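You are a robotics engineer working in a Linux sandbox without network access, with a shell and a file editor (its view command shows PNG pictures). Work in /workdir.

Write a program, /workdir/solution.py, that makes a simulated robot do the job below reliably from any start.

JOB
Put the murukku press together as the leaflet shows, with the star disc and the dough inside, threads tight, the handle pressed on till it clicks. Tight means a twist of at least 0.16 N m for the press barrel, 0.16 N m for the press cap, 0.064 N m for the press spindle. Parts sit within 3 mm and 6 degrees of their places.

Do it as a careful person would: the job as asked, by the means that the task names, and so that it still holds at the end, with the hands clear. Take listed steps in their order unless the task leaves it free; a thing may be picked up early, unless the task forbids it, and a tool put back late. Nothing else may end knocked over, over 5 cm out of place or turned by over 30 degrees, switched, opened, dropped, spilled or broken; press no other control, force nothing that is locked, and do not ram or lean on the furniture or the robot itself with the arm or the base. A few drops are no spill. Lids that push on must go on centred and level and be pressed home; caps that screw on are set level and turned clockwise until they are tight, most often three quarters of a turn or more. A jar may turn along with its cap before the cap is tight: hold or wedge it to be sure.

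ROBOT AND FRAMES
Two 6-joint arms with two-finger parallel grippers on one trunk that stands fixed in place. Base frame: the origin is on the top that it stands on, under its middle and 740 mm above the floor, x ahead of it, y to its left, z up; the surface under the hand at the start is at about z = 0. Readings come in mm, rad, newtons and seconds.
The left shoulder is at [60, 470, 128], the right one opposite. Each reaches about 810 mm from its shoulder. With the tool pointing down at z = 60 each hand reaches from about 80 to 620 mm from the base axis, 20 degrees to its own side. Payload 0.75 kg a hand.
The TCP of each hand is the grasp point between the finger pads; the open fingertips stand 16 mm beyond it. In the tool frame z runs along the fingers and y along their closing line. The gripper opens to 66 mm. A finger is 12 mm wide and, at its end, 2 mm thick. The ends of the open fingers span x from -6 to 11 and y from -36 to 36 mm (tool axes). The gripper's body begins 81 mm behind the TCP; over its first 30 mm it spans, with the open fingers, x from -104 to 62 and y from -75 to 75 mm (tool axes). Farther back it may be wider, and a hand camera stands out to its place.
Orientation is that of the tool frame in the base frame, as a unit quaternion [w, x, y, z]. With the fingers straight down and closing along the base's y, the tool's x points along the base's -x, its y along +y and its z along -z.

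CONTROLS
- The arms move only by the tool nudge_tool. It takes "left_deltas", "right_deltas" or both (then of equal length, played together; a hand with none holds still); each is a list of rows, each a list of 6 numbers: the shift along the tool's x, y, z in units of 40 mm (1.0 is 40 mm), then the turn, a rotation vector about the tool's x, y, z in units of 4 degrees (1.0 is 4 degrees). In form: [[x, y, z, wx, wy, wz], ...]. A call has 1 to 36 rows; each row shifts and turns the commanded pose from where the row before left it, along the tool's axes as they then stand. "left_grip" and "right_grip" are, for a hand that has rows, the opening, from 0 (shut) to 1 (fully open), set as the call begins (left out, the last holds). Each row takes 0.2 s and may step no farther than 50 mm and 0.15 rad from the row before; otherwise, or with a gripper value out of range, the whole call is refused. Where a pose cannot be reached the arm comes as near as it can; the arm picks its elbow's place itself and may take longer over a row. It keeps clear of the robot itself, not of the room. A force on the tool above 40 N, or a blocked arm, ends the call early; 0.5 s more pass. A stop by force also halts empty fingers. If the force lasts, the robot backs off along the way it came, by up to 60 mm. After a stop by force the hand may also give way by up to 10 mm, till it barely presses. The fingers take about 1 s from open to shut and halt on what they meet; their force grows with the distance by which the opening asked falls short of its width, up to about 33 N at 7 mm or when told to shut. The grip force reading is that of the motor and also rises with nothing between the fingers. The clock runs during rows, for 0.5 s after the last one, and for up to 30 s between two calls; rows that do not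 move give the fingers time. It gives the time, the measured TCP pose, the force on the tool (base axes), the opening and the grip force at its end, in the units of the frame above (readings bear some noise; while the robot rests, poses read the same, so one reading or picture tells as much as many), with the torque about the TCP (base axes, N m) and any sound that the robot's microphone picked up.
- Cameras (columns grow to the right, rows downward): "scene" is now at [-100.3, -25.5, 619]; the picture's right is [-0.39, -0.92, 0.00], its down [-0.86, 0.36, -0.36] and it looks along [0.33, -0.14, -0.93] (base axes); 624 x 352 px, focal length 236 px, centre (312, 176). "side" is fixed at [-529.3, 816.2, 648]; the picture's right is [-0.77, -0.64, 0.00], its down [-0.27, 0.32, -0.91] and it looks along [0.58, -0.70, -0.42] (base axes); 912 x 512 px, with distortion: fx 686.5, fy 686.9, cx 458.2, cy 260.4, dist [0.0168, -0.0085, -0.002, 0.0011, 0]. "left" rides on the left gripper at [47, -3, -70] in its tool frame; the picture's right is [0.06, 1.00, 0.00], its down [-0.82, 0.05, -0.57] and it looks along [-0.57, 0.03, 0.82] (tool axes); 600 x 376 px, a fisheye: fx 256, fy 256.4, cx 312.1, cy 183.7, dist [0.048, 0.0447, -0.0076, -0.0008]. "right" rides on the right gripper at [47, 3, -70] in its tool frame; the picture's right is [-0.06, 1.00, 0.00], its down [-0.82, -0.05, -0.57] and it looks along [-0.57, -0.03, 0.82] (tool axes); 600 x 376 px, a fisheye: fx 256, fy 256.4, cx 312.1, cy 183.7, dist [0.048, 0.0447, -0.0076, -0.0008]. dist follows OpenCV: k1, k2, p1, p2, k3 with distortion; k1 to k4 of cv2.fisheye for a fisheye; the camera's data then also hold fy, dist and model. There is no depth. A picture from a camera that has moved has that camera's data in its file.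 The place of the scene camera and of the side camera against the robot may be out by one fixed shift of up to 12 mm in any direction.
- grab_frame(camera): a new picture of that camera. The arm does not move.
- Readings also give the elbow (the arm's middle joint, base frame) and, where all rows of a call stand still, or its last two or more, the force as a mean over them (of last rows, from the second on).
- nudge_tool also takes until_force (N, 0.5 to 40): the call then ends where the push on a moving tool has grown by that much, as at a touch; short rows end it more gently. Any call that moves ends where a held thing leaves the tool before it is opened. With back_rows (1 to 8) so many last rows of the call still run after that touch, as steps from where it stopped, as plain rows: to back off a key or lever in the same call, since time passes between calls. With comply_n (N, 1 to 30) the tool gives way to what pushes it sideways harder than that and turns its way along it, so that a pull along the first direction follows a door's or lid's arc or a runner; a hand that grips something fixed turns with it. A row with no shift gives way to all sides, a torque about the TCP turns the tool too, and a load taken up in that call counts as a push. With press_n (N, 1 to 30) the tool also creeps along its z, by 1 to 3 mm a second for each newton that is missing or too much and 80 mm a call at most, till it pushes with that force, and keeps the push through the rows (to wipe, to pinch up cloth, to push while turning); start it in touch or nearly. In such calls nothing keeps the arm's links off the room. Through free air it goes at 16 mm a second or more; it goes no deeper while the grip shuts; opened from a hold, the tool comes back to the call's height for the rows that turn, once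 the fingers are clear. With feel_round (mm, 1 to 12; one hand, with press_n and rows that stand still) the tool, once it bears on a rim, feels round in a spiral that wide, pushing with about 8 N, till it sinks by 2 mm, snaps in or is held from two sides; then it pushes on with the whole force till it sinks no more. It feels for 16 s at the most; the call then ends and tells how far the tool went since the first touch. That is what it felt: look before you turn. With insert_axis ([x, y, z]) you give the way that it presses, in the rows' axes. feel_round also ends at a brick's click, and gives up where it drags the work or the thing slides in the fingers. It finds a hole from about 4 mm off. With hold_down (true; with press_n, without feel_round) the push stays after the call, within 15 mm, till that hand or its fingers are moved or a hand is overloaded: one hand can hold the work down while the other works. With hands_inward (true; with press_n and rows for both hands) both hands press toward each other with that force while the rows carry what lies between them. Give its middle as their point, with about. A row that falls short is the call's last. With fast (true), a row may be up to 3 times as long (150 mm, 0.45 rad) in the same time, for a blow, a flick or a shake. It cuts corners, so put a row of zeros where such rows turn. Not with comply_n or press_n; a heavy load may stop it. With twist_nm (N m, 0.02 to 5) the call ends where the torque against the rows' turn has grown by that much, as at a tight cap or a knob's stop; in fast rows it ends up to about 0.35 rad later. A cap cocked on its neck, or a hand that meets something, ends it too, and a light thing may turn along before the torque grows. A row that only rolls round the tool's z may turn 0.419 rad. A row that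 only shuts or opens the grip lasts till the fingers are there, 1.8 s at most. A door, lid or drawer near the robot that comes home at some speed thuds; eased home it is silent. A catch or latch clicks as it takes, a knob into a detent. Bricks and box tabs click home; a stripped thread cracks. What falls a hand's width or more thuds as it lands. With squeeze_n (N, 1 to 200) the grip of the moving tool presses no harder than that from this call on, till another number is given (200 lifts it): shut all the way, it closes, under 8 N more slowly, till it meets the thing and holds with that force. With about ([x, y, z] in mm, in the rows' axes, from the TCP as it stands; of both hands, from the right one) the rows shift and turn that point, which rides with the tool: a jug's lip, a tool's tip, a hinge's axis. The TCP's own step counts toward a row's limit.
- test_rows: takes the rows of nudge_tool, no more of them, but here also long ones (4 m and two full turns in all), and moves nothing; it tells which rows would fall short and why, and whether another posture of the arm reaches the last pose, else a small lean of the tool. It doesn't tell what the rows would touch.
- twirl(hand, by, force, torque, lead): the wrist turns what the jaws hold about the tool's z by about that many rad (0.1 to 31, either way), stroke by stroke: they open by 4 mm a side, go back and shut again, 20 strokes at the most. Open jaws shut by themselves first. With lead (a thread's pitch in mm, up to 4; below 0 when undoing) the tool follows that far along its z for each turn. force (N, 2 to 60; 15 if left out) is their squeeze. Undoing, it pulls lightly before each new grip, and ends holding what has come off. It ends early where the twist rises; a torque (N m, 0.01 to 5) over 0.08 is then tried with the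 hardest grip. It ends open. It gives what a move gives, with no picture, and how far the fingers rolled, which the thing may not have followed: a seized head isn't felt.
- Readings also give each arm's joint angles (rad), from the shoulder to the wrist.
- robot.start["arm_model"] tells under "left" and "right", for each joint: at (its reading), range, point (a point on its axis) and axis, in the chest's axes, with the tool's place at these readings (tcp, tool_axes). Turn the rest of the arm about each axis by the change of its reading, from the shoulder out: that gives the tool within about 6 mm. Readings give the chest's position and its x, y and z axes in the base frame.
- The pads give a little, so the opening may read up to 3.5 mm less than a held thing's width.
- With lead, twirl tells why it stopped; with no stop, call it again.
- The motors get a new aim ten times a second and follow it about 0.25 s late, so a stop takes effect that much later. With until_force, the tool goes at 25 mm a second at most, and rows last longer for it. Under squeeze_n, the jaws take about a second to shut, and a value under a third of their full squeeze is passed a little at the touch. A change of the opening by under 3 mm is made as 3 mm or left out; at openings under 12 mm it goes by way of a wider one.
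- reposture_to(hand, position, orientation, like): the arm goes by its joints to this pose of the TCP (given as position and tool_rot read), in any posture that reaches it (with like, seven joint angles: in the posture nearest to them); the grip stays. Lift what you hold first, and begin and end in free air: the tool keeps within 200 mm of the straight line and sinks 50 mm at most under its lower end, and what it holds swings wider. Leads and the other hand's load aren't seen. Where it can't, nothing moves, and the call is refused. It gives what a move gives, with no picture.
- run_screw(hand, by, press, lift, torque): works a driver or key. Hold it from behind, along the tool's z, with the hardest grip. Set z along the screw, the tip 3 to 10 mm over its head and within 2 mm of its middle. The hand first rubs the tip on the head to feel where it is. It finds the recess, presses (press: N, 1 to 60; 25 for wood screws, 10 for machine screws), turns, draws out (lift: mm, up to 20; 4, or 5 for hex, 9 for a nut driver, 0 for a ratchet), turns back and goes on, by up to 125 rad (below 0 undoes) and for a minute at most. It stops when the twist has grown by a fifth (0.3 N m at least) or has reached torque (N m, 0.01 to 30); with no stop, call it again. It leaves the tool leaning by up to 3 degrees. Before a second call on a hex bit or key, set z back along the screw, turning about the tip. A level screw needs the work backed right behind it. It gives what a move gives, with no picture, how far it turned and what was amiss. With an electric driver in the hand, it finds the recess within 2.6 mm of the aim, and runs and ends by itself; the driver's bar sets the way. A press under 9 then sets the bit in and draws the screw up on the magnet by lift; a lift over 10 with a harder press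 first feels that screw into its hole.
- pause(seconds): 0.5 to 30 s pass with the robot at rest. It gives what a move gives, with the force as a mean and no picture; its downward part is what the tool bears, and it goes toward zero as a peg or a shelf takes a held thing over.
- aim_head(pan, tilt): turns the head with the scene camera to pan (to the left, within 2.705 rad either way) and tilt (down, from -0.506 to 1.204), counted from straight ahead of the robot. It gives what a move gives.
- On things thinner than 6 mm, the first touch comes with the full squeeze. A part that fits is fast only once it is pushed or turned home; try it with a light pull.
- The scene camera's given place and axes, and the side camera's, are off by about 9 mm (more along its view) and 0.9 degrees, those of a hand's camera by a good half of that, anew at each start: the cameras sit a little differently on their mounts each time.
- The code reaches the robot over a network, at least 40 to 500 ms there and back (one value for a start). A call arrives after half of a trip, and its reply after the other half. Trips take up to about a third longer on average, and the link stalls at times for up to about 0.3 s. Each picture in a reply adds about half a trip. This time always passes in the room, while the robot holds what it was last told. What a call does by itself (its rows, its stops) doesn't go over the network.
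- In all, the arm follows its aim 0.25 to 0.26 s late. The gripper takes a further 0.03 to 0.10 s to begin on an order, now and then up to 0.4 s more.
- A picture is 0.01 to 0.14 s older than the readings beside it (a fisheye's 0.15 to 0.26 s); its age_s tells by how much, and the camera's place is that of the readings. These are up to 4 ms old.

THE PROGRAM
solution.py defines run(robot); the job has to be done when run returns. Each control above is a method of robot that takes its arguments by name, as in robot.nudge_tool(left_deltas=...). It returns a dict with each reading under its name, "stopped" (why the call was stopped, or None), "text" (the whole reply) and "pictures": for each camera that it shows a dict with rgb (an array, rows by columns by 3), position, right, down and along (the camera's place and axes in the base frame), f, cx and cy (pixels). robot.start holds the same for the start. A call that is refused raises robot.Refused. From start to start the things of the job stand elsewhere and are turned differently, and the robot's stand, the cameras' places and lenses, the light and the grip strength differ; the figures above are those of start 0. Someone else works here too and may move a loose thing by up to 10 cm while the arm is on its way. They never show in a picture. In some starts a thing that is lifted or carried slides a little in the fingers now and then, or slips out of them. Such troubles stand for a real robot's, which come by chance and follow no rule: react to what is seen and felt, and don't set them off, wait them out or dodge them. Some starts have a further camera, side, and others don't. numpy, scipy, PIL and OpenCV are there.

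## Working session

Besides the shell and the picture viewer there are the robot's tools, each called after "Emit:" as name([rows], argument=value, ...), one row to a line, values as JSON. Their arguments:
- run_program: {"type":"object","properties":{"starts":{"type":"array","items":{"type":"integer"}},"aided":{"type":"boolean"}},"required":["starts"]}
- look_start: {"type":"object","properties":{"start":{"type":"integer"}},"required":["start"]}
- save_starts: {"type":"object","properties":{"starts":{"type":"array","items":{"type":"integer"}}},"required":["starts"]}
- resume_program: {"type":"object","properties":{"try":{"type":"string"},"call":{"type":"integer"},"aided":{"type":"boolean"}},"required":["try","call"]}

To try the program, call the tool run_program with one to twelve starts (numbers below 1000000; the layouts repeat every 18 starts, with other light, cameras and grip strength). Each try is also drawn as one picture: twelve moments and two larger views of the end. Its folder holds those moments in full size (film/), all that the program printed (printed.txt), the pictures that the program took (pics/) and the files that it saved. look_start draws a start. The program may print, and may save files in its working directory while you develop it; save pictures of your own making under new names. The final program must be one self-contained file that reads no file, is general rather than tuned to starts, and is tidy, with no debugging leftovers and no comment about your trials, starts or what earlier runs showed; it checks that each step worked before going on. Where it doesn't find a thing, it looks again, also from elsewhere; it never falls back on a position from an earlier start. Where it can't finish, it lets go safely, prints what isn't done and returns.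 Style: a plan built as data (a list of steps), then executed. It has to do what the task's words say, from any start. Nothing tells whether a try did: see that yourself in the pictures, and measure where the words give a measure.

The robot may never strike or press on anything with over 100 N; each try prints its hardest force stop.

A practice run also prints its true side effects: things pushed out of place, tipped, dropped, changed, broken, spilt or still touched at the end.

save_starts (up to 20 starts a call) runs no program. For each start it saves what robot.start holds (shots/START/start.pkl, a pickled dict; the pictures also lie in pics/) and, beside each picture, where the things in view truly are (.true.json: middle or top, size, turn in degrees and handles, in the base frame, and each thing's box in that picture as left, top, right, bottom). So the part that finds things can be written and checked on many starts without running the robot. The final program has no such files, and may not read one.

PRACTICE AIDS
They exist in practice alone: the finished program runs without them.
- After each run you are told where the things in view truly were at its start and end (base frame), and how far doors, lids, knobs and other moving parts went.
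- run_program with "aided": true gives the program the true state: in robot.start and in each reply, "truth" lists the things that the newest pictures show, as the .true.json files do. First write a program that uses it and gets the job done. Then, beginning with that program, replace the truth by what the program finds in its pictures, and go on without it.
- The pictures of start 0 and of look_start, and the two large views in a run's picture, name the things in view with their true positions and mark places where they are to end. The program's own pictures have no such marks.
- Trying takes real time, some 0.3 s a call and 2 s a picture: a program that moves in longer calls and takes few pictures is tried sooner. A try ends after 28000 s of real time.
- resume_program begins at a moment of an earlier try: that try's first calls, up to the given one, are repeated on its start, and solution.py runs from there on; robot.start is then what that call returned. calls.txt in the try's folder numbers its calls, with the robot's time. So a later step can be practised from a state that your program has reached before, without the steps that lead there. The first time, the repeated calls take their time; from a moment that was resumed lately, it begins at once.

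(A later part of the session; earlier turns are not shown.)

```bash
cd /workdir && cat src/30_shapes.py src/40_belief.py
```

```text
# ---------------------------------------------------------------------------------------------
# The things: origin at the middle of the underside, z along the axis
# ---------------------------------------------------------------------------------------------

def rim(radius, z, hole=False, frame=Pose()):
    """A circular edge. Outlines give points and tangents that have the material on their left."""
    def outline(eye, spacing):
        points = circle(radius, z, int(np.clip(2 * np.pi * radius / spacing, 10, 80)))
        tangents = unit(np.cross(EZ, points)) * np.sign(frame.local(eye)[2] - z) * (-1 if hole else 1)
        return frame @ points, tangents @ frame.R.T
    return outline


def wall(radius, low, high, frame=Pose(), flare=0.0):
    """The two side lines of a cylinder as the eye sees them; flare widens it toward its high end."""
    def outline(eye, spacing):
        eye = frame.local(eye)
        away, abreast = np.hypot(*eye[:2]), radius + flare * (eye[2] - low) / (high - low)
        if away < 1.25 * abs(abreast):
            return np.zeros((0, 3)), np.zeros((0, 3))
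        seen = (high - low) * away / norm(eye - (low + high) / 2 * EZ)
        count = int(np.clip(seen / spacing, 1, 25))
        shares = (np.arange(count)[:, None] + 0.5) / count
        points, tangents = [], []
        for side in (1, -1):
            out = heading(np.arctan2(eye[1], eye[0]) + side * np.arccos(abreast / away))
            along = flare * out + (high - low) * EZ
            points.append(radius * out + low * EZ + shares * along)
            tangents.append(np.tile(side * unit(along), (count, 1)))
        return frame @ np.vstack(points), np.vstack(tangents) @ frame.R.T
    return outline


def line(a, b):
    a, b = np.array(a, float), np.array(b, float)

    def outline(eye, spacing):
        count = int(np.clip(norm(b - a) / spacing / 1.3, 2, 25))
        return a + np.outer((np.arange(count) + 0.5) / count, b - a), np.tile(unit(b - a), (count, 1))
    return outline


def chain(*corners):
    return [line(a, b) for a, b in zip(corners, corners[1:])]


def half_turned(corners):
    return [(-x, -y, z) for x, y, z in corners]


class Shape:
    """Solids hide and obstruct, outlines are fitted to edges, patches are matched by colour.

    Patches off the solids tell what lies round the thing where it rests, which is in the pose
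    given by rest, turned about the vertical. It looks the same again after a turn by period.
    """

    def __init__(self, height, solids, outlines=(), patches=(), period=None, rest=Pose()):
        self.height, self.solids, self.outlines, self.period, self.rest = height, solids, outlines, period, rest
        self.middle = height / 2 * EZ
        self.patches = [(material, np.vstack(points)) for material, *points in patches]
        self.own = [patch for patch in self.patches if self.distance(patch[1]).mean() < 1.5]

    def cuts(self, a, b, skin=0.3):
        return np.any([solid.cuts(a, b, skin) for solid in self.solids], axis=0)

    def distance(self, points):
        return np.min([solid.distance(points) for solid in self.solids], axis=0)

    def surface(self):
        return np.vstack([solid.surface() for solid in self.solids])

    def bounds(self):
        return self.surface.min(0) - 4, self.surface.max(0) + 4

    def swing(self, pose):
        """Steps, in its own axes, that shift it along the table's axes and turn it about them at its middle."""
        return twists(self.middle, pose.R.T)

    def gap(self, points, far=40):
        """Least distance of the points from the shape, up to far."""
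        near = points[((points > self.bounds[0] - far) & (points < self.bounds[1] + far)).all(1)]
        return self.distance(near).min(initial=far) if len(near) else far


class Squashed(Shape):
    """A soft thing's shape, narrowed along its y."""

    def __init__(self, shape, ratio):
        self.scale = np.array([1, ratio, 1])
        super().__init__(shape.height, shape.solids, [functools.partial(self._outline, o) for o in shape.outlines],
                         [(material, points * self.scale) for material, points in shape.own])

    def _outline(self, outline, eye, spacing):
        points, tangents = outline(eye / self.scale, spacing)
        return points * self.scale, unit(tangents * self.scale)

    def cuts(self, a, b, skin=0.3):
        return super().cuts(a / self.scale, b / self.scale, skin)


def board(length, extras=()):
    x, y = length / 2, 40
    corners = [(x, y), (-x, y), (-x, -y), (x, -y), (x, y)]
    along = np.linspace(8 - x, x - 8, 9)
    return Shape(
        10, [Box((-x, -y, 0), (x, y, 10)), *extras],
        [edge for z in (0, 10) for edge in chain(*[c + (z,) for c in corners])],
        [("wood", lattice(along, [-33, 33], [10])),
         ("wood", lattice([6 - x, x - 6], [-30, -22, 22, 30], [10])),
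         ("table", lattice(along, [-50, 50], [3])),
         ("table", lattice([-x - 10, x + 10], [-25, 0, 25], [3]))], period=np.pi)


WING_TOP = [(33, -4, 15), (54, -4, 24), (62, -4, 20), (62, 4, 20), (54, 4, 24), (33, 4, 15)]
WING_SLOPE = Pose((54, 0, 24), rot(-23.2 * DEG * EY))
BAR = [Pose((0, 0, 23.4), rot(turn * DEG * EY)) for turn in (90, -90)]
SOCKET = Pose((-75, 0, 12))
PEG = Tube(0, 3.5, 10, 22, Pose((40, 0, 0)))
LEAFLET_FACE = Pose((0, 0, 0), rot(31 * DEG * EY))

SHAPES = {
    "ring": Shape(
        15,
        [Tube(25.4, 30, 0, 12), Tube(28, 30, 12, 15), Tube(17.5, 30, 0, 4)]
        + [solid for turn in (Pose(), upright((0, 0, 0), np.pi)) for solid in (
            Box((30, -4, 0), (62, 4, 14), turn), Box((-25, -4, -10), (0, 4, 0), turn @ WING_SLOPE),
            Box((48, -4, 0), (62, 4, 20), turn))],
        [rim(30, 15), rim(30, 0), rim(17.5, 4, hole=True), wall(30, 1, 14),
         *chain(*WING_TOP), *chain(*half_turned(WING_TOP))],
        [("brass", circle(21, 4.4, 12), circle(28.8, 15.4), circle(30.4, 8)),
         ("brass", [(s * x, 0, z) for s in (1, -1) for x, z in ((38, 18), (45, 21), (52, 24), (57, 23))]),
         ("table|brass", circle(9, 2, 8)),
         ("table", lattice([-48, 48], [-16, 16], [8]), lattice([-16, 0, 16], [-39, 39], [6]))], period=np.pi),
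    "disc": Shape(
        3, [Tube(0, 24.5, 0, 3)], [rim(24.5, 3), rim(24.5, 0)],
        [("yellow", circle(14, 3, 10), circle(20.5, 3)), ("table|wood|grey|dark", circle(30, 1))]),
    "barrel": Shape(
        105, [Tube(23.2, 25, 0, 91), Tube(23.2, 24.3, 91, 105)],
        [rim(23.2, 105.2, hole=True), rim(24.3, 105.3), wall(25.1, 10, 88), rim(25, 0)],
        [("dark", circle(8, 105, 8), circle(17, 105, 14)), ("lit", circle(24, 105.4, 24)),
         ("cool", circle(24, 105.4)), ("lit", circle(33, 105))]),
    "dough": Shape(
        70, [Tube(0, 18.7, 4, 66), Tube(0, 14.9, 0, 70)],
        [rim(18.7, 66), rim(14.9, 70.3), rim(18.7, 4), wall(18.8, 5, 64)],
        [("dough", circle(6, 70.4, 6), circle(12, 70.4, 12)), ("dough|wood", circle(19.1, 45), circle(19.1, 20)),
         ("bright", circle(9, 72, 10)), ("cool", circle(27, 66), circle(30, 6))]),
    "piston": Shape(
        31, [Tube(0, 21, 0, 18), Tube(0, 7, 18, 31)], [rim(21, 18), rim(21, 0), wall(21, 1, 17), rim(7, 31)],
        [("red", circle(11, 18.4, 8), circle(17, 18.4, 14)), ("cool", circle(27, 15))]),
    "cap": Shape(
        26, [Tube(25.5, 28.5, 0, 15), Tube(4.5, 28.5, 12, 15), Tube(4.5, 10, 15, 23), Tube(7, 10, 23, 26)],
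        [rim(28.5, 15), rim(28.8, 0), wall(28.8, 1, 14), rim(10, 26), rim(7, 26, hole=True)],
        [("brass", circle(24, 15.4)), ("brass", circle(14, 15.4, 12)), ("table|dark", circle(36, 12))]),
    "spindle": Shape(
        101, [Tube(0, 3.3, 0, 72.4), Tube(0, 10.8, 72.4, 87.2), Tube(0, 4, 87.2, 97), Tube(0, 2.7, 97, 101)],
        [rim(10.8, 87.2), rim(10.8, 72.4), wall(11, 73, 86), wall(3.3, 3, 70), wall(4.1, 88, 96), rim(2.7, 101),
         rim(3.1, -0.1)],
        [("grey", circle(6.5, 87.6, 8), circle(9, 87.6, 12)), ("table|wood|brass", circle(15.5, 84))]),
    "handle": Shape(
        32, [Tube(0, 8.8, 0, 16)] + [solid for half in BAR for solid in (
            Tube(0, 7.4, 0, 50, half), Tube(0, 8.4, 0, 6, half), Tube(0, 8.5, 42, 50, half), Tube(0, 6, 50, 55, half))],
        [rim(8.9, 0), wall(8.9, 1, 11)] + [outline for half in BAR for outline in (
            wall(8.9, 0, 20, half, -1.6), wall(7.3, 20, 50, half, 1.6), wall(8.9, 50, 55, half, -2.9),
            rim(6, 55, frame=half))],
        [("brown", lattice(np.linspace(-36, 36, 7), [-3, 3], [32.4])),
         ("brown", lattice([-50, -46, 46, 50], [-2, 2], [32.4])),
         ("table|wood|grey", lattice([-44, -28, 28, 44], [-15, 15], [24])),
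         ("table|wood|grey", lattice([-63, 63], [-3, 3], [24]))], period=np.pi),
    "saucer": Shape(12, [Tube(0, 44, 0, 5), Tube(44, 54, 7, 8.5), Tube(54, 61.1, 10.5, 12)], [rim(61.1, 12)],
                    [("grey", circle(44, 9), circle(55, 12.4)), ("table", circle(69, 10))]),
    "disc holder": board(250, [Tube(0, 12, 10, 26, Pose((x, 0, 0))) for x in (-83, 0, 83)]
                         + [Tube(0, 24.5, 26, 28.5, Pose((x, 0, 0))) for x in (-83, 83)]),
    "spindle holder": board(220, [Tube(4.5, 14, -2, 26, SOCKET), PEG]),
    "leaflet": Shape(
        0, [Box((0, -210, 0), (5, 210, 310), LEAFLET_FACE), Box((0, -210, 0), (190, 210, 4))], [],
        [("white", LEAFLET_FACE @ lattice([-1], np.linspace(-196, 196, 11), [14])),
         ("table", lattice([-14], np.linspace(-196, 196, 11), [0])),
         ("white", LEAFLET_FACE @ lattice([-1], [-196, 196], [14, 40, 70, 100])),
         ("table|dark", LEAFLET_FACE @ lattice([-1], [-228, 228], [10, 30, 55, 80]))], period=2 * np.pi),
}


class Part(typing.NamedTuple):
    """How a part is handled. Heights in the press are those of its underside over the table."""

    side: str           # the hand that fetches it, if it can
    grasp: float        # height of the TCP over its underside
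    width: float
    squeeze: float
    lift: float         # straight up, to get it off where it stands
    support: str        # what it goes into or onto
    entry: float        # height at which it meets the support
    inside: float       # height below which it has surely gone in
    rest: float         # height at which it is let go, or begins to turn
    home: float         # height at the end
    turns: float = 0    # of its thread, till it is tight
    twist: float = 0    # N m that it is tightened with


PARTS = {
    "ring": Part("right", 19, 60, 200, 15, "", 0, 0, 0, 0),
    "disc": Part("left", 10, 49, 15, 18, "ring", 23, 23, 23, 4),
    "barrel": Part("left", 95, 50, 200, 15, "ring", 15, 13, 11, 7, 2, 0.25),
    "dough": Part("left", 72, 36, 4, 20, "barrel", 112, 108, 59, 7),
    "piston": Part("right", 36, 14, 25, 15, "barrel", 112, 108, 81, 77),
    "cap": Part("right", 18, 58, 200, 15, "barrel", 112, 109, 106, 102, 2, 0.25),
    "spindle": Part("right", 86, 22, 200, 40, "cap", 128, 123.3, 121, 109, 3, 0.11),
    "handle": Part("right", 24, 17, 200, 28, "spindle", 210, 205, 199, 197),
}


class Toppled(Shape):
    """A part in a pose that it may land in. Its patches are what shows of it, and round it, from above."""

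    def __init__(self, shape, turn, material, marks=()):
        turn = rot(np.array(turn) * DEG)
        low, high = (shape.surface @ turn.T).min(0), (shape.surface @ turn.T).max(0)
        rest = Pose(-np.r_[(low + high)[:2] / 2, low[2]], turn)
        xs, ys = (np.arange(-int(size / 2) - 10, size / 2 + 10) for size in (high - low)[:2])
        points = lattice(xs, ys, [0])
        for step in 2.0 ** np.arange(6, -1, -1):
            probes = points + step * EZ
            points[shape.cuts(rest.local(probes), rest.local(probes + 200 * EZ), 0), 2] += step
        covered = (points[:, 2] > 0).astype(np.uint8).reshape(len(xs), len(ys))
        depth, away = (cv2.distanceTransform(mask, cv2.DIST_L2, 3).ravel() for mask in (covered, 1 - covered))
        points[:, 2] = np.where(depth > 0, points[:, 2] + 1.2, (high - low)[2] / 2)
        random = np.random.default_rng(0)
        patches = [(kind, rest.local(random.permutation(points[chosen & (side * points[:, 0] > 0)])[:24]))
                   for kind, chosen in ((material, depth > 2), ("~" + material, (away > 6) & (away < 9)))
                   for side in (1, -1)]
        super().__init__(shape.height, shape.solids, [*shape.outlines, *marks], patches, 2 * np.pi, rest)


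WING_BOTTOM = [(31, 4, 0), (62, 4, 0), (62, -4, 0), (31, -4, 0)]
BARREL_MARKS = [rim(25.1, 7.5), rim(24.5, 97)]
BARREL_GROOVES = 70.5, 89.5     # they tell its upper end from its lower one
CAP_MARKS = [rim(25.5, -0.2, hole=True), rim(4.5, 11.7, hole=True)]
LANDINGS = {
    "ring": [((0, 180, 0), "brass", [rim(17.5, -0.2, hole=True), *chain(*WING_BOTTOM), *chain(*half_turned(WING_BOTTOM))])],
    "disc": [((0, 70, 0), "brass")],
    "barrel": [((0, 90, 0), "steel", BARREL_MARKS)],
    "dough": [((0, 90, 0), "dough")],
    "piston": [((0, turn, 0), "red") for turn in (90, 137)],
    "cap": [((0, turn, 0), "brass", CAP_MARKS) for turn in (90, 150, 180)],
    "spindle": [((0, 85, 0), "steel")],
    "handle": [((90, 0, 0), "brown|brass")],
}


@functools.lru_cache(maxsize=None)
def toppled(name):
    return [Toppled(SHAPES[name], *landing) for landing in LANDINGS.get(name, ())]


# Corners of one finger at opening 0 (tool axes): tip, tip's far corner, far edge, outer edge.
TIP, FAR_TIP, FAR_EDGE, OUTER_EDGE = np.array(
    [(8.71, 0.42, 16.32), (-1.03, -0.13, 14.94), (-23.29, 6.1, -45.35), (16.5, 20.21, -25.38)])


def both_fingers(points, width):
    return [(points + width / 2 * EY) * (1, side, 1) for side in (1, -1)]


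def open_fingers(width):
    """The fingers as the camera on the same hand sees them."""
    corners = TIP + 0.7 * (OUTER_EDGE - TIP), TIP, FAR_TIP, FAR_TIP + 0.75 * (FAR_EDGE - FAR_TIP)
    one, other = both_fingers(np.array(corners), width)
    inside = np.vstack([np.linspace(TIP + (-4, 1, -6), FAR_EDGE + (4, 2, 12), 10),
                        np.linspace(TIP + (0, 1, -10), OUTER_EDGE + (-2, -5, 10), 8)])
    beside = np.vstack([np.linspace(FAR_TIP + (-3, -3, 0), FAR_EDGE + (0, -6, 15), 10),
                        np.linspace(TIP + (0, 3, 3), OUTER_EDGE + (-1, -2, 14), 8)])
    return Shape(0, [Box((0, 0, -90), (1, 1, -89))], chain(*one) + chain(*other[::-1]),
                 [("dark", *both_fingers(inside, width)), ("lit", *both_fingers(beside, width))])


def finger_outlines(width):
    corners = np.array([TIP, OUTER_EDGE + (1, -3, 3), (22, 50, -22), (22, 55, -60), (-30, 60, -66),
                        (-30, 7, -66), FAR_EDGE, FAR_TIP, TIP])
    return both_fingers(np.vstack([np.linspace(a, b, 10) for a, b in zip(corners, corners[1:])]), width)


@functools.lru_cache(maxsize=None)
def hand_shape(width):
    """The gripper in the tool's axes."""
    def finger(x0, x1, y0, y1, z0, z1):
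        return [Box((x0, width / 2 + y0, z0), (x1, width / 2 + y1, z1)),
                Box((x0, -width / 2 - y1, z0), (x1, -width / 2 - y0, z1))]
    return Shape(0, finger(-5, 11, 0, 6, 2, 16) + finger(-10, 14, 0, 13, -12, 2) + finger(-16, 17, 0, 21, -27, -12)
                 + finger(-24, 20, 4, 32, -50, -27) + finger(-27, 20, 6, 42, -81, -50)
                 + [Box((-35, -75, -112), (25, 75, -81)), Box((-110, -22, -145), (-20, 22, -95)),
                    Box((25, -16, -100), (62, 16, -64)), Box((-32, -34, -235), (32, 34, -112))])


ARM_BASE = Shape(0, [Tube(0, 105, 0, 25), Tube(0, 75, 0, 230), Box((-200, -65, 0), (0, 65, 75))])
MAST = Shape(0, [Tube(0, 50, 0, 44), Tube(0, 38, 44, 105),
                 Box((-19, -19, -10), (19, 19, 520), Pose((-15, 0, 105), rot(-18.2 * DEG * EY)))])
# ---------------------------------------------------------------------------------------------
# Estimation
# ---------------------------------------------------------------------------------------------

def spread(across, height=None, tilt=0.0, yaw=None):
    """Standard deviations of a pose, from mm and degrees."""
    height, yaw = across if height is None else height, tilt if yaw is None else yaw
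    return np.array([across, across, height, tilt * DEG, tilt * DEG, yaw * DEG])


class Belief:
    """Mean and covariance of all that is estimated. It also serves as the frame of the table."""

    pose = Pose()

    def __init__(self):
        self.x, self.P = np.zeros(0), np.zeros((0, 0))

    def add(self, sigma):
        self.x = np.r_[self.x, np.zeros(len(sigma))]
        self.P = block_diag(self.P, np.diag(np.square(sigma)))
        return slice(len(self.x) - len(sigma), len(self.x))

    def jacobian(self):
        return np.zeros((6, len(self.x)))

    def update(self, evidence, prior=None):
        """Kalman step from a prior; each item is (Jacobian, information, gradient) at the present mean."""
        x, P = prior or (self.x, self.P)
        information, pull = np.zeros_like(P), np.zeros_like(x)
        for J, N, gradient in evidence:
            information += J.T @ N @ J
            pull += J.T @ (N @ J @ (self.x - x) - gradient)
        P = np.linalg.solve(np.eye(len(x)) + P @ information, P)
        self.x, self.P = x + P @ pull, (P + P.T) / 2


class Frame:
    """An estimated pose: a small correction of a base pose, in the axes of a parent frame."""

    def __init__(self, belief, base=None, sigma=np.zeros(6), parent=None):
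        self.belief, self.block = belief, belief.add(sigma)
        self.base, self.parent = base, parent or belief

    @property
    def own(self):
        return self.base.moved(self.belief.x[self.block])

    @property
    def pose(self):
        return self.parent.pose @ self.own

    def jacobian(self):
        J, parent = self.parent.jacobian(), self.parent.pose
        J[:, self.block] += twists(parent @ self.own.p, parent.R)
        return J

    def relative(self, other):
        """Jacobian of this frame's motion against another, in this frame's axes."""
        pose = self.pose
        return np.linalg.solve(twists(pose.p, pose.R), self.jacobian() - other.jacobian())

    def fade(self, keep, sigma):
        belief = self.belief
        belief.x[self.block] *= keep
        belief.P[self.block] *= keep
        belief.P[:, self.block] *= keep
        belief.P[self.block, self.block] += np.diag(np.square(sigma))

    def put(self, base, sigma, parent=None):
        self.base, self.parent = base, parent or self.belief
        self.fade(0, sigma)

    def loosen(self, sigma, about=(0, 0, 0)):
        """Add doubt in this frame's axes; the turns are about its point given by about."""
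        self.doubt(twists(np.array(about, float)) * sigma)

    def doubt(self, steps):
        """Add independent doubts, one for each column of steps in this frame's axes."""
        G = np.kron(np.eye(2), self.own.R) @ steps
        self.belief.P[self.block, self.block] += G @ G.T

    def attach(self, parent):
        """Hang this frame on another one without changing what is known of it."""
        belief, pose = self.belief, self.pose
        F = np.eye(len(belief.x))
        F[self.block] = np.linalg.solve(twists(pose.p, parent.pose.R), self.jacobian() - parent.jacobian())
        belief.P = F @ belief.P @ F.T
        belief.x[self.block] = 0
        self.base, self.parent = parent.pose.inv() @ pose, parent

    def observe(self, other, pose, steps):
        """Take in that this frame has the given pose in the other, but for doubts given as for doubt."""
        error = (other.pose @ pose).step_to(self.pose).reshape(2, 3) @ self.pose.R
        N = np.linalg.inv(steps @ steps.T)
        self.belief.update([(self.relative(other), N, N @ error.ravel())])


class Thing(Frame):
    def __init__(self, belief, name, shape):
        super().__init__(belief)
        self.name, self.shape = name, shape
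        self.as_found = True    # what lies round it still looks as its shape tells
        self.enclosed = False   # shut away in the press
        self.missed = False     # the last picture of its place did not show it
        self.fallen = False     # it may lie anyhow

    @property
    def top(self):
        return self.pose @ (self.shape.height * EZ)

    @property
    def middle(self):
        return self.pose @ self.shape.middle

    def unsettle(self, across, turn=0):
        """Add the doubt that it may have been pushed along the table."""
        self.fade(1, spread(across, 0, 0, turn * bool(self.shape.period)))


class Sight:
    """What one picture should show of one thing. Points are in the thing's axes."""

    def __init__(self, thing, picture, camera, blockers, shape=None, pose=None):
        self.thing, self.picture, self.camera = thing, picture, camera
        shape, pose = shape or thing.shape, pose or thing.pose
        self.view = camera.pose.inv() @ pose
        eye = self.view.inv().p
        self.pixel = norm(eye - shape.middle) / picture.focal[0]
        outlines = [outline(eye, 3 * self.pixel) for outline in shape.outlines] + [(np.zeros((0, 3)),) * 2]
        X, T = (np.vstack(part) for part in zip(*outlines))
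        patches = shape.patches if thing.as_found else shape.own
        points = np.vstack([X] + [p for _, p in patches])
        seen = picture.shows(picture.project(self.view @ points))
        if seen.any():
            seen &= ~shape.cuts(points, eye[None])
            # What lies round a toppled thing tells nothing where another thing shows behind it.
            around = np.concatenate([np.zeros(len(X), bool)] + [np.full(len(p), m.startswith("~")) for m, p in patches])
            for other, at in blockers:
                if other is not shape:
                    into = at.inv() @ pose
                    ends, start = into @ points, (into @ eye)[None]
                    seen &= ~other.cuts(ends, start, 5 if thing.fallen else 0.3)
                    if around.any():
                        seen &= ~(around & other.cuts(ends + 60 * unit(ends - start), start))
        seen_X, *seen_patches = np.split(seen, np.cumsum([len(X)] + [len(p) for _, p in patches])[:-1])
        self.patches = [(m, p[s]) for (m, p), s in zip(patches, seen_patches) if s.sum() >= 3]
        self.coverage = np.concatenate(seen_patches[:max(len(shape.own), 1)]).mean()
        outward = unit(np.cross(X - eye, T)) * self.pixel
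        free = [~shape.cuts(2 * (X + d * outward) - eye, eye[None], 0) for d in (0.8, 3, -3)]
        seen_X &= free[0] | ~(free[1] | free[2])
        self.X, self.T = X[seen_X], T[seen_X]
        self.fitting = 0.0

    @property
    def telling(self):
        return self.coverage > 0.25 and len(self.X) >= 10 and bool(self.patches)

    def _pixels(self, points, steps):
        turns = self.view.R @ Rotation.from_rotvec(steps[:, 3:]).as_matrix()
        return self.picture.project(points @ turns.transpose(0, 2, 1) + (self.view @ steps[:, :3])[:, None])

    def colour_match(self, steps):
        """From 0 to 1, for each of some steps away from the expected pose."""
        picture = self.picture
        shares = [picture.sample(picture.material(material), self._pixels(points, steps)).mean(1)
                  for material, points in self.patches] or [np.zeros(len(steps))]
        return np.exp(np.log(0.05 + 0.95 * np.array(shares)).mean(0))

    def edge_match(self, steps, blur=1):
        if len(self.X) < 8:
            return np.zeros(len(steps))
        some = slice(None, None, 1 + len(self.X) // 70)
        x, y = self.picture.across(self.view @ self.X[some], self.T[some] @ self.view.R.T)[2].T
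        grain = self.picture.sample(self.picture.grain(blur), self._pixels(self.X[some], steps))
        return np.clip(grain[..., 0] * (x * x - y * y) + grain[..., 1] * 2 * x * y, -0.2, 1).mean(1)

    def search(self, covariance):
        """The step within a covariance that matches best, by ever closer sampling, and its match."""
        random = np.random.default_rng(0)
        values, axes = np.linalg.eigh(covariance)
        root = (axes * np.sqrt(np.maximum(values, 0))).T
        probes = self.patches[0][1]
        width = norm(norm(self._pixels(probes, root) - self._pixels(probes, 0 * root)).mean(1))
        best, scale = np.zeros((1, 6)), 1.4
        while True:
            count = 900 if scale > 1 else 300
            draws = best[random.integers(len(best), size=count)] + scale * random.normal(size=(count, 6))
            draws = np.vstack([best, draws])
            blur = 1 if scale * width < 5 else 2 if scale * width < 12 else 4
            merit = (self.colour_match(draws @ root) + self.edge_match(draws @ root, blur)
                     - 0.006 * (draws ** 2).sum(1))
            best = draws[np.argsort(-merit)[:12]]
            if scale * width < 1.2:
                step = best[:1] @ root
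                return step[0], (self.colour_match(step) + self.edge_match(step))[0]
            scale *= 0.55

    def _evidence(self, X, planes, weights, soft=np.inf):
        view = self.camera.pose.inv() @ self.thing.pose
        points, normals = view @ X, planes @ view.R
        gain = self.picture.focal[0] / norm(points)
        miss = (planes * points).sum(1) * gain
        weights = weights / (1 + (miss / soft) ** 2) ** 2
        A = np.c_[normals * gain[:, None], np.cross(X, normals) * gain[:, None], np.ones(len(X))]
        N, gradient = A.T @ (A * weights[:, None]), A.T @ (miss * weights)
        # Flaws of the shape and the edges' bias limit what a single picture can tell.
        limit = np.eye(7) + N * np.r_[spread(0.15 * self.pixel + 0.05, tilt=0.3), 0.3] ** 2
        N, gradient = np.linalg.solve(limit, N), np.linalg.solve(limit, gradient)
        return (self.thing.relative(self.camera), N[:6, :6], gradient[:6]), miss

    def rough_evidence(self, step):
        """That the thing shows, within a few pixels, as it would after this step."""
        X = np.vstack([self.X, self.patches[0][1]])
        X = X[np.linspace(0, len(X) - 1, 12).astype(int)]
        rays = self.view @ (Pose().moved(step) @ X)
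        planes = np.vstack([unit(np.cross(rays, axis)) for axis in (EX, EY)])
        return self._evidence(np.vstack([X, X]), planes, np.full(len(planes), 1 / 9))[0]

    def edge_evidence(self, reach):
        self.view = self.camera.pose.inv() @ self.thing.pose
        planes, weights = self.picture.edges(self.view @ self.X, self.T @ self.view.R.T, reach)
        evidence, miss = self._evidence(self.X, planes, weights, soft=0.7 * reach)
        self.fitting = np.mean((abs(miss) < 1) * weights)
        return evidence
```

```bash
cd /workdir && cat src/50_world.py
```

```text
class Links:
    """The chain of one arm, with estimated errors of its joint readings and of its base."""

    JOINTS = [0, 1, 3, 4, 5, 6]
    CRANK = 0.196   # the line from shoulder to elbow leans so far when the shoulder reads 0

    def __init__(self, belief, model, chest):
        self.belief = belief
        self.block = belief.add(np.r_[np.array([1.5, 0.9, 0.9, 3, 2.2, 2.4]) * DEG, 6, 6, 6])
        self.zero, self.limits, points, axes = (np.array(model[key])[self.JOINTS]
                                                for key in ("at", "range", "point", "axis"))
        self.points, self.axes = points + chest, unit(axes)
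        self.tool = Pose(model["tcp"] + chest, Rotation.from_matrix(np.transpose(model["tool_axes"])).as_matrix())
        self.clockwise = np.sign(self.axes[5] @ self.tool.R[:, 2])
        self.read = self.zero

    @property
    def offsets(self):
        return self.belief.x[self.block][:6]

    @property
    def shift(self):
        return self.belief.x[self.block][6:]

    def forward(self, angles):
        """The tool's pose, and a point on each joint's axis, and the axes, without any errors."""
        link, points, axes = Pose(), [], []
        for point, axis, angle in zip(self.points, self.axes, angles - self.zero):
            points.append(link @ point)
            axes.append(link.R @ axis)
            turn = rot(axis * angle)
            link = link @ Pose(point - turn @ point, turn)
        return link @ self.tool, np.array(points), np.array(axes)

    def rates(self, angles):
        tool, points, axes = self.forward(angles)
        return tool, np.vstack([np.cross(axes, tool.p - points).T, axes.T])

    def guess(self, pose):
        """Rough joint angles for a pose, with the elbow up; None if it is out of reach."""
        shoulder, elbow, wrist = self.points[[1, 2, 4]]
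        dx, dy, dz = way = pose @ self.tool.local(wrist) - shoulder
        a, b, c = norm(np.array([elbow - shoulder, wrist - elbow, way]))
        if not abs(a - b) < c < a + b:
            return None
        slope = np.arctan2(np.hypot(dx, dy), dz)
        upper = slope - np.arccos((a * a + c * c - b * b) / (2 * a * c)) - self.CRANK
        fore = slope + np.arccos((b * b + c * c - a * a) / (2 * b * c))
        angles = np.array([np.arctan2(dy, dx) * self.axes[0, 2], upper, fore - upper, 0, 0, 0])
        R = self.forward(angles)[0].R.T @ pose.R
        angles[3:] = (self.clockwise * np.arctan2(R[1, 2], R[0, 2]), np.arccos(np.clip(R[2, 2], -1, 1)),
                      self.clockwise * np.arctan2(R[2, 1], -R[2, 0]))
        return angles

    def inverse(self, pose, angles):
        """Joint angles for a pose, near to the given ones; None if it is out of reach."""
        weights = np.repeat([1, 200], 3)
        for _ in range(40):
            tool, J = self.rates(angles)
            J, miss = J * weights[:, None], tool.step_to(pose) * weights
            if norm(miss) < 0.003:
                return angles
            step = np.linalg.solve(J.T @ J + np.eye(6), J.T @ miss)
            angles = angles + step / max(1, abs(step).max() / 0.5)
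        return None

    @property
    def pose(self):
        return self.forward(self.read + self.offsets)[0].shifted(self.shift)

    def jacobian(self):
        _, points, axes = self.forward(self.read + self.offsets)
        J = self.belief.jacobian()
        J[:, self.block] = np.c_[np.vstack([np.cross(points + self.shift, axes).T, axes.T]), np.eye(6, 3)]
        return J

    def body(self, angles):
        """Base, upper arm and forearm as solids in the base frame."""
        points = self.forward(angles)[1] + self.shift
        solids = [Tube(0, 105, 0, 25, Pose(points[0] * (1, 1, 0))), Tube(0, 70, 0, 150, Pose(points[0] * (1, 1, 0)))]
        for a, b, radius in ((points[1], points[2], 40), (points[2], points[4], 40),
                             (0.4 * points[2] + 0.6 * points[4], points[4], 54)):
            turn = Rotation.align_vectors([b - a], [EZ])[0].as_matrix()
            solids.append(Tube(0, radius, -20, norm(b - a) + 20, Pose(a, turn)))
        return Shape(0, solids)


class Hand(Frame):
    """The tool's true frame. Its own correction is the play that differs from pose to pose."""

    PLAY = spread(0.9, tilt=0.25)

    def __init__(self, belief, side, start):
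        self.side = side
        self.links = Links(belief, start["arm_model"][side], np.array(start["chest position"]))
        super().__init__(belief, Pose(), self.PLAY, self.links)
        self.held, self.held_width = None, 0.0
        self.take_readings(start)
        mount = self.links.forward(self.links.read)[0].inv() @ Picture(side, start["pictures"][side]).given
        self.camera = Frame(belief, mount, spread(5, tilt=0.6), self)
        self.fingers = Thing(belief, "fingers", None)
        self.fingers.put(Pose(), spread(0.15), self)
        self.camera_checked = False

    @property
    def lost_hold(self):
        return self.held is not None and self.width < self.held_width - 5

    def hold(self, thing):
        thing.attach(self)
        tilt = 3 if thing.fallen else 0.7
        thing.loosen(spread(1, 0.5, tilt, 2 * bool(thing.shape.period)), about=thing.own.inv().p)
        self.held, self.held_width, thing.as_found, thing.fallen = thing, self.width, False, False
        if thing.name == "dough":
            thing.base = thing.base @ upright((0, 0, 0), wrap(thing.own.inv().yaw, np.pi))
            thing.shape = Squashed(thing.shape, self.width / 37.8)

    def release(self):
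        thing, self.held = self.held, None
        thing.shape = SHAPES[thing.name]
        return thing

    def take_readings(self, reply):
        links = self.links
        w, x, y, z = reply[self.side + "_tool_rot"]
        read = Pose(reply[self.side + "_position"], Rotation.from_quat([x, y, z, w]).as_matrix())
        angles = np.array(reply[self.side + "_joint angles"])[links.JOINTS]
        # The position is given more finely than the joint angles.
        tool, J = links.rates(angles)
        weights = np.repeat([1 / 0.08, 1 / 0.0008], 3)
        J, miss = J * weights[:, None], tool.step_to(read) * weights
        angles = angles + np.linalg.solve(J.T @ J + np.eye(6) / 0.0004 ** 2, J.T @ miss)
        keep = np.exp(-max(norm(angles - links.read) - 0.003, 0) / 0.6)
        self.fade(keep, self.PLAY * np.sqrt(1 - keep ** 2))
        links.read, self.width = angles, reply[self.side + "_width"]


class World:
    """Where everything is, as far as the pictures tell."""

    MATCH, DISCOVERY, SURE, FITTING = 0.8, 1.15, 1.35, 0.35
    SUPPORTS = "saucer", "disc holder", "spindle holder"
    STANDS_ON = {"disc": ("disc holder", 26, 100), "handle": ("spindle holder", 12, 50), "dough": (None, 5, 480)}

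    def __init__(self, start):
        self.belief = Belief()
        self.hands = {side: Hand(self.belief, side, start) for side in SIDE}
        self.scene = Frame(self.belief, Picture("scene", start["pictures"]["scene"]).given, spread(12, tilt=0.9))
        self.things = {name: Thing(self.belief, name, shape) for name, shape in SHAPES.items()}
        self.table_colours = {}
        self.heard = ""

    def __getitem__(self, name):
        return self.things[name]

    def known(self):
        return [thing for thing in self.things.values() if thing.base]

    def camera(self, picture):
        return self.scene if picture.camera == "scene" else self.hands[picture.camera].camera

    def blockers(self, picture, but=()):
        blockers = [(thing.shape, thing.pose) for thing in self.known() if thing not in but] + [(MAST, Pose())]
        for hand in self.hands.values():
            blockers.append((hand.links.body(hand.links.read + hand.links.offsets), Pose()))
            if hand.side != picture.camera:
                blockers.append((hand_shape(round(hand.width)), hand.pose))
        return blockers

    def group(self, thing):
        """A thing and all that has been put into it."""
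        return [thing] + [other for other in self.known() if other.parent is thing]

    def standing(self, but=()):
        but = [*but, *(hand.held for hand in self.hands.values())]
        return [(MAST, Pose())] + [(thing.shape, thing.pose) for thing in self.known() if thing not in but]

    def ground(self, points):
        """Height of the table, or of the saucer or holder, under each of some points."""
        heights = np.zeros(len(points))
        for support in (self[name] for name in self.SUPPORTS if self[name].base):
            feet = support.pose.local(points) * (1, 1, 0)
            for solid in support.shape.solids:
                if solid is not PEG:
                    under = solid.cuts(feet, feet + 50 * EZ, 0)
                    heights[under] = np.maximum(heights[under], solid.top)
        return heights

    def obstacles(self, hand, but=()):
        """What a hand has to keep clear of."""
        other = self.hands["left" if hand.side == "right" else "right"]
        load = [(other.held.shape, other.held.pose)] if other.held and other.held not in but else []
        return self.standing(but) + load + [
            (hand_shape(round(other.width)), other.pose),
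            (other.links.body(other.links.read + other.links.offsets), Pose()),
            (ARM_BASE, Pose(hand.links.points[0] * (1, 1, 0)))]

    def develop(self, camera, data):
        """Make a Picture; a hand's own fingers first tell how its camera sits, then are left out."""
        picture = Picture(camera, data, self.table_colours.get(camera))
        self.table_colours[camera] = picture.table_colour
        hand = self.hands.get(camera)
        if hand:
            if not hand.camera_checked and hand.width > 64 and not hand.held:
                hand.fingers.shape = open_fingers(hand.width)
                hand.camera_checked = bool(self.fit(picture, [hand.fingers], []))
            for outline in finger_outlines(hand.width + 2 * bool(hand.held)):
                picture.blank(hand.camera.own.local(outline))
        return picture

    def update(self, picture, sought=()):
        """Take in a picture, and follow up what has slid or been moved. Gives the things that it confirms."""
        hand = self.hands.get(picture.camera)
        if hand and hand.held:
            held = hand.held
            sigma = spread(2.5, 5, 3, 5 * bool(held.shape.period))
            self.allow_for(held, picture, lambda: held.loosen(sigma, about=held.own.inv().p))
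        things = [thing for thing in self.known() if thing.shape.outlines and not thing.enclosed]
        loose = [thing for thing in things if thing.parent is self.belief]
        for thing in loose:
            if hand is None or any(member in sought for member in self.group(thing)):
                self.follow(thing, picture)
        things = [thing for thing in things if not (thing.fallen and thing.missed)]
        seen = self.fit(picture, things, self.blockers(picture))
        for thing in loose:
            group = self.group(thing)
            thing.missed = not any(member in seen for member in group) and any(member.missed for member in group)
        return seen

    def matches(self, thing, picture):
        """How well a picture shows a thing and its contents, as far as it should show them."""
        camera, blockers = self.camera(picture), self.blockers(picture)
        sights = [Sight(member, picture, camera, blockers) for member in self.group(thing) if not member.enclosed]
        pairs = [(sight, sight.thing.relative(camera)) for sight in sights if sight.telling]
        return [sight.search(J @ self.belief.P @ J.T)[1] for sight, J in pairs]

    def allow_for(self, thing, picture, loosen):
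        """Loosen a thing if it shows clearly better a little off its place. Gives the better match."""
        near, tight = self.matches(thing, picture), self.belief.P.copy()
        if not near:
            return None
        loosen()
        far = self.matches(thing, picture)
        if np.mean(far) < np.mean(near) + 0.1:
            self.belief.P = tight
        return max(np.mean(near), np.mean(far))

    def follow(self, thing, picture):
        """Seek a thing round its place if it does not show well there."""
        if thing.fallen and thing.missed:
            self.seek_again(thing, picture, 250)
            return
        match = self.allow_for(thing, picture, lambda: thing.unsettle(6, 8))
        if thing.missed if match is None else match < self.SURE:
            self.seek_again(thing, picture, least=(match or 0) + 0.2)

    def fit(self, picture, things, blockers):
        """Correct the belief by the outlines of some things. Gives those that fit."""
        belief, camera = self.belief, self.camera(picture)
        prior = belief.x.copy(), belief.P.copy()
        sights = [Sight(thing, picture, camera, blockers) for thing in things]
        found = []
        for first in sorted(sights, key=lambda sight: -sight.coverage * len(sight.X)):
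            thing = first.thing
            sight = Sight(thing, picture, camera, blockers) if first.telling else first
            if sight.telling:
                J = thing.relative(camera)
                step, match = sight.search(J @ belief.P @ J.T)
                if match > self.MATCH:
                    belief.update([sight.rough_evidence(step)])
                    found.append(thing)
                elif sight.coverage > 0.6:
                    thing.missed = True
        while True:
            sights = [Sight(thing, picture, camera, blockers) for thing in found]
            sights = [sight for sight in sights if len(sight.X) >= 10]
            for reach in (4, 3, 2, 2, 2):
                belief.update([sight.edge_evidence(reach) for sight in sights], prior)
            found = [sight.thing for sight in sights if sight.fitting > self.FITTING]
            if len(found) == len(sights):
                break
        for thing in found:
            thing.missed = False
        return found

    def likely_poses(self, thing, shape, picture, spots):
        """The few poses, resting on some of the spots, whose colours match the picture best."""
        eye, leaflet = self.camera(picture).pose, self["leaflet"]
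        patches = shape.patches if thing.as_found else shape.own
        spots = spots[picture.over_table(picture.project(eye.local(spots)))]
        if leaflet.base:
            # What shows against the leaflet may be one of its drawings.
            behind = 2 * (spots + shape.rest @ shape.middle) - eye.p
            spots = spots[~leaflet.shape.cuts(leaflet.pose.local(behind), leaflet.pose.local(eye.p)[None])]
        if isinstance(shape, Toppled):
            near = picture.project(eye.local(spots[:, None] + circle(18, (shape.rest @ shape.middle)[2], 12)))
            spots = spots[picture.sample(picture.material(patches[0][0]), near).max(1) > 0.5]
            yaws = np.arange(0, 360, 7.5) * DEG
        elif shape.period:
            yaws = np.arange(-90, 90, 7.5) * DEG
        else:
            yaws = [thing.pose.yaw if thing.base else 0.0]
        candidates = []
        for yaw in yaws:
            left, merit, turn = spots, np.zeros(len(spots)), upright((0, 0, 0), yaw) @ shape.rest
            for material, points in patches:
                pixels = picture.project(eye.local(left)[:, None] + (turn @ points[::1 + len(points) // 13]) @ eye.R)
                merit = merit + np.log(0.1 + picture.sample(picture.material(material), pixels).mean(1))
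                keep = np.argsort(-merit)[:max(300, (merit > merit.max(initial=-9) - 0.9).sum())]
                left, merit = left[keep], merit[keep]
            candidates += [(m, turn.shifted(p)) for m, p in zip(merit[:150], left)]
        poses = []
        for _, pose in sorted(candidates, key=lambda candidate: -candidate[0]):
            if len(poses) < 6 and all(norm(pose.p - other.p) > 20 for other in poses):
                poses.append(pose)
        return poses

    def perches(self, thing, shape, picture):
        """Likely poses of a part that fell onto the press: in its place, or caught on the rim and tipped."""
        part, spots = PARTS[thing.name], lattice(*[spaced(-30, 30, 3)] * 2, [0])
        mouth = self[part.support].top
        if not isinstance(shape, Toppled):
            yield upright((*mouth[:2], part.rest if part.turns else part.home))
        for pose in self.likely_poses(thing, shape, picture, mouth + spots[norm(spots) < 30])[:1]:
            pivot = pose @ shape.middle
            axis = pose.R[:, 1] if isinstance(shape, Toppled) else unit(np.cross(EZ, pivot - mouth))
            for tilt in (0, -15, 15, -30, 30):
                yield Pose(pivot - abs(tilt) / 5 * EZ, rot(tilt * DEG * axis)) @ pose.shifted(-pivot)

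    def discover(self, thing, picture, centre, reach, height=None, least=0):
        """Seek a thing round a centre, at a given height or on whatever is there. Tells if it was found."""
        camera, group, standing = self.camera(picture), self.group(thing), SHAPES[thing.name]
        blockers = self.blockers(picture, but=group)
        pitch = 6 if norm(standing.patches[0][1]).max() > 80 else 3
        spots = lattice(*[np.arange(c - reach, c + reach, pitch) for c in centre[:2]], [height or 0])
        spots = spots[norm(spots[:, :2] - centre[:2]) < reach]
        if height is None and thing.name not in self.SUPPORTS:
            spots[:, 2] = self.ground(spots)
        for other, at in () if height else blockers:
            spots = spots[other.distance(at.local(spots + 3 * EZ)) > -1]
        shapes = [standing] + (toppled(thing.name) if thing.fallen else [])
        if thing.name == "spindle":
            # It stands nowhere but in its socket, and is too thin to be found from afar.
            shapes = shapes[1:] if picture.camera in SIDE else []
        candidates = [(shape, pose, None) for shape in shapes
                      for pose in self.likely_poses(thing, shape, picture, spots)]
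        if thing.name == "spindle":
            candidates.append((standing, self["spindle holder"].pose @ SOCKET, (0.5, 2.5)))
        elif thing.fallen and picture.camera in SIDE and PARTS[thing.name].support in ("ring", "barrel"):
            candidates += [(shape, pose, (4, 7)) for shape in shapes for pose in self.perches(thing, shape, picture)]
        if thing.fallen and thing.name != "barrel":
            least = max(least, self.SURE)
        best = max(least, self.DISCOVERY if standing.outlines else 0.5), None, None, None
        for shape, pose, known_play in candidates:
            match, pose, play = self.try_out(thing, shape, pose, known_play, picture, blockers)
            if thing.fallen and match > best[0] - 0.25:
                match, pose, play = self.try_out(thing, shape, pose, known_play, picture, blockers)
            match -= 0.04 * (shape is not standing)
            if match > best[0]:
                best = match, shape, pose, play
        _, shape, pose, play = best
        if shape is None:
            return False
        if thing.base and shape.period == np.pi:
            pose = pose @ upright((0, 0, 0), np.pi * round((thing.pose.yaw - pose.yaw) / np.pi))
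        if thing.name == "barrel" and shape is not standing:
            pose = max(pose, pose @ Pose(standing.height * EZ, rot(np.pi * EX)), key=lambda end: sum(
                picture.groove(camera.pose.inv() @ end, 25.3, z) for z in BARREL_GROOVES))
        thing.shape = shape
        thing.put(pose, np.zeros(6))
        thing.doubt(shape.swing(pose) * spread(40, *play, 10 * bool(shape.period)))
        thing.observe(camera, camera.pose.inv() @ pose, shape.swing(pose) * spread(3, 50, 30, 2))
        return True

    def try_out(self, thing, shape, pose, play, picture, blockers):
        """Match a thing near a pose. Gives the match, the best pose, and the play of its height and tilt."""
        if play is None:
            play = (3, 0.2) if thing.base and pose.p[2] > shape.rest.p[2] + 1 else (0.3, 0.2)
            if thing.fallen:
                pose, leaning = self.settled(thing, shape, pose)
                play = (2.5, 5) if leaning else play
        contents = [(member.shape, pose @ member.own) for member in self.group(thing)[1:]]
        sight = Sight(thing, picture, self.camera(picture), blockers + contents, shape, pose)
        if sight.coverage < 0.3 or not sight.patches:
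            return 0, pose, play
        root = shape.swing(pose) * spread(5, max(play[0], 1), play[1], 6 * bool(shape.period))
        step, match = sight.search(root @ root.T)
        found = pose @ Pose().moved(step)
        if play[1] < 1:
            found = Pose((*found.p[:2], pose.p[2]), rot((found.step_to(pose)[3:]) * (1, 1, 0)) @ found.R)
        return match - 0.4 * (1 - sight.coverage) * thing.fallen, found, play

    def settled(self, thing, shape, pose):
        """How a thing would come to rest from a pose, and whether it then leans on or touches another."""
        middle, points = pose @ shape.middle, pose @ shape.surface
        ground = self.ground(points)
        if np.ptp(ground[points[:, 2] < points[:, 2].min() + 12]) > 0:
            levers = np.c_[(points - middle)[:, :2], np.ones(len(points))]
            x, y, rise = linprog(EZ, -levers, points[:, 2] - ground, bounds=[(-0.4, 0.4)] * 2 + [(None, None)]).x
            return Pose(middle + rise * EZ, rot((y, -x, 0))) @ pose.shifted(-middle), True
        others = self.standing(self.group(thing))
        return pose, min(other.gap(at.local(points + 4 * EZ)) for other, at in others) < 3.5

    def seek_again(self, thing, picture, reach=130, least=0):
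        """Seek a thing round the place where it was last. Tells if its outlines fit a new place."""
        belief, found = self.belief, False
        state = thing.shape, thing.base, belief.x.copy(), belief.P.copy()
        if self.discover(thing, picture, thing.middle, reach, least=least):
            moved = thing.shape, thing.base, belief.x.copy(), belief.P.copy()
            shown = [member for member in self.group(thing) if not member.enclosed]
            if found := bool(self.fit(picture, shown, self.blockers(picture))):
                state = moved
                for member in shown:
                    member.missed = False
        thing.shape, thing.base, belief.x, belief.P = state
        return found

    def take_stock(self, picture):
        """Seek all things that have not been found yet."""
        for name in ("leaflet", "disc holder", "spindle holder", "ring", "cap", "piston", "barrel", "dough",
                     "saucer", "disc", "handle"):
            support, height, reach = self.STANDS_ON.get(name, (None, 0, 480))
            if self[name].base is None and (support is None or self[support].base):
                self.discover(self[name], picture, self[support].pose.p if support else (180, 0), reach, height)
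        holder, handle, spindle = self["spindle holder"], self["handle"], self["spindle"]
        if spindle.base is None and handle.base:
            # The spindle is too thin to be found from afar; its socket lies opposite the handle.
            if holder.pose.local(handle.pose.p)[0] < 0:
                holder.base = holder.base @ upright((0, 0, 0), np.pi)
            spindle.put(SOCKET, spread(1.5, 0.5, 0.7, 0), holder)
```

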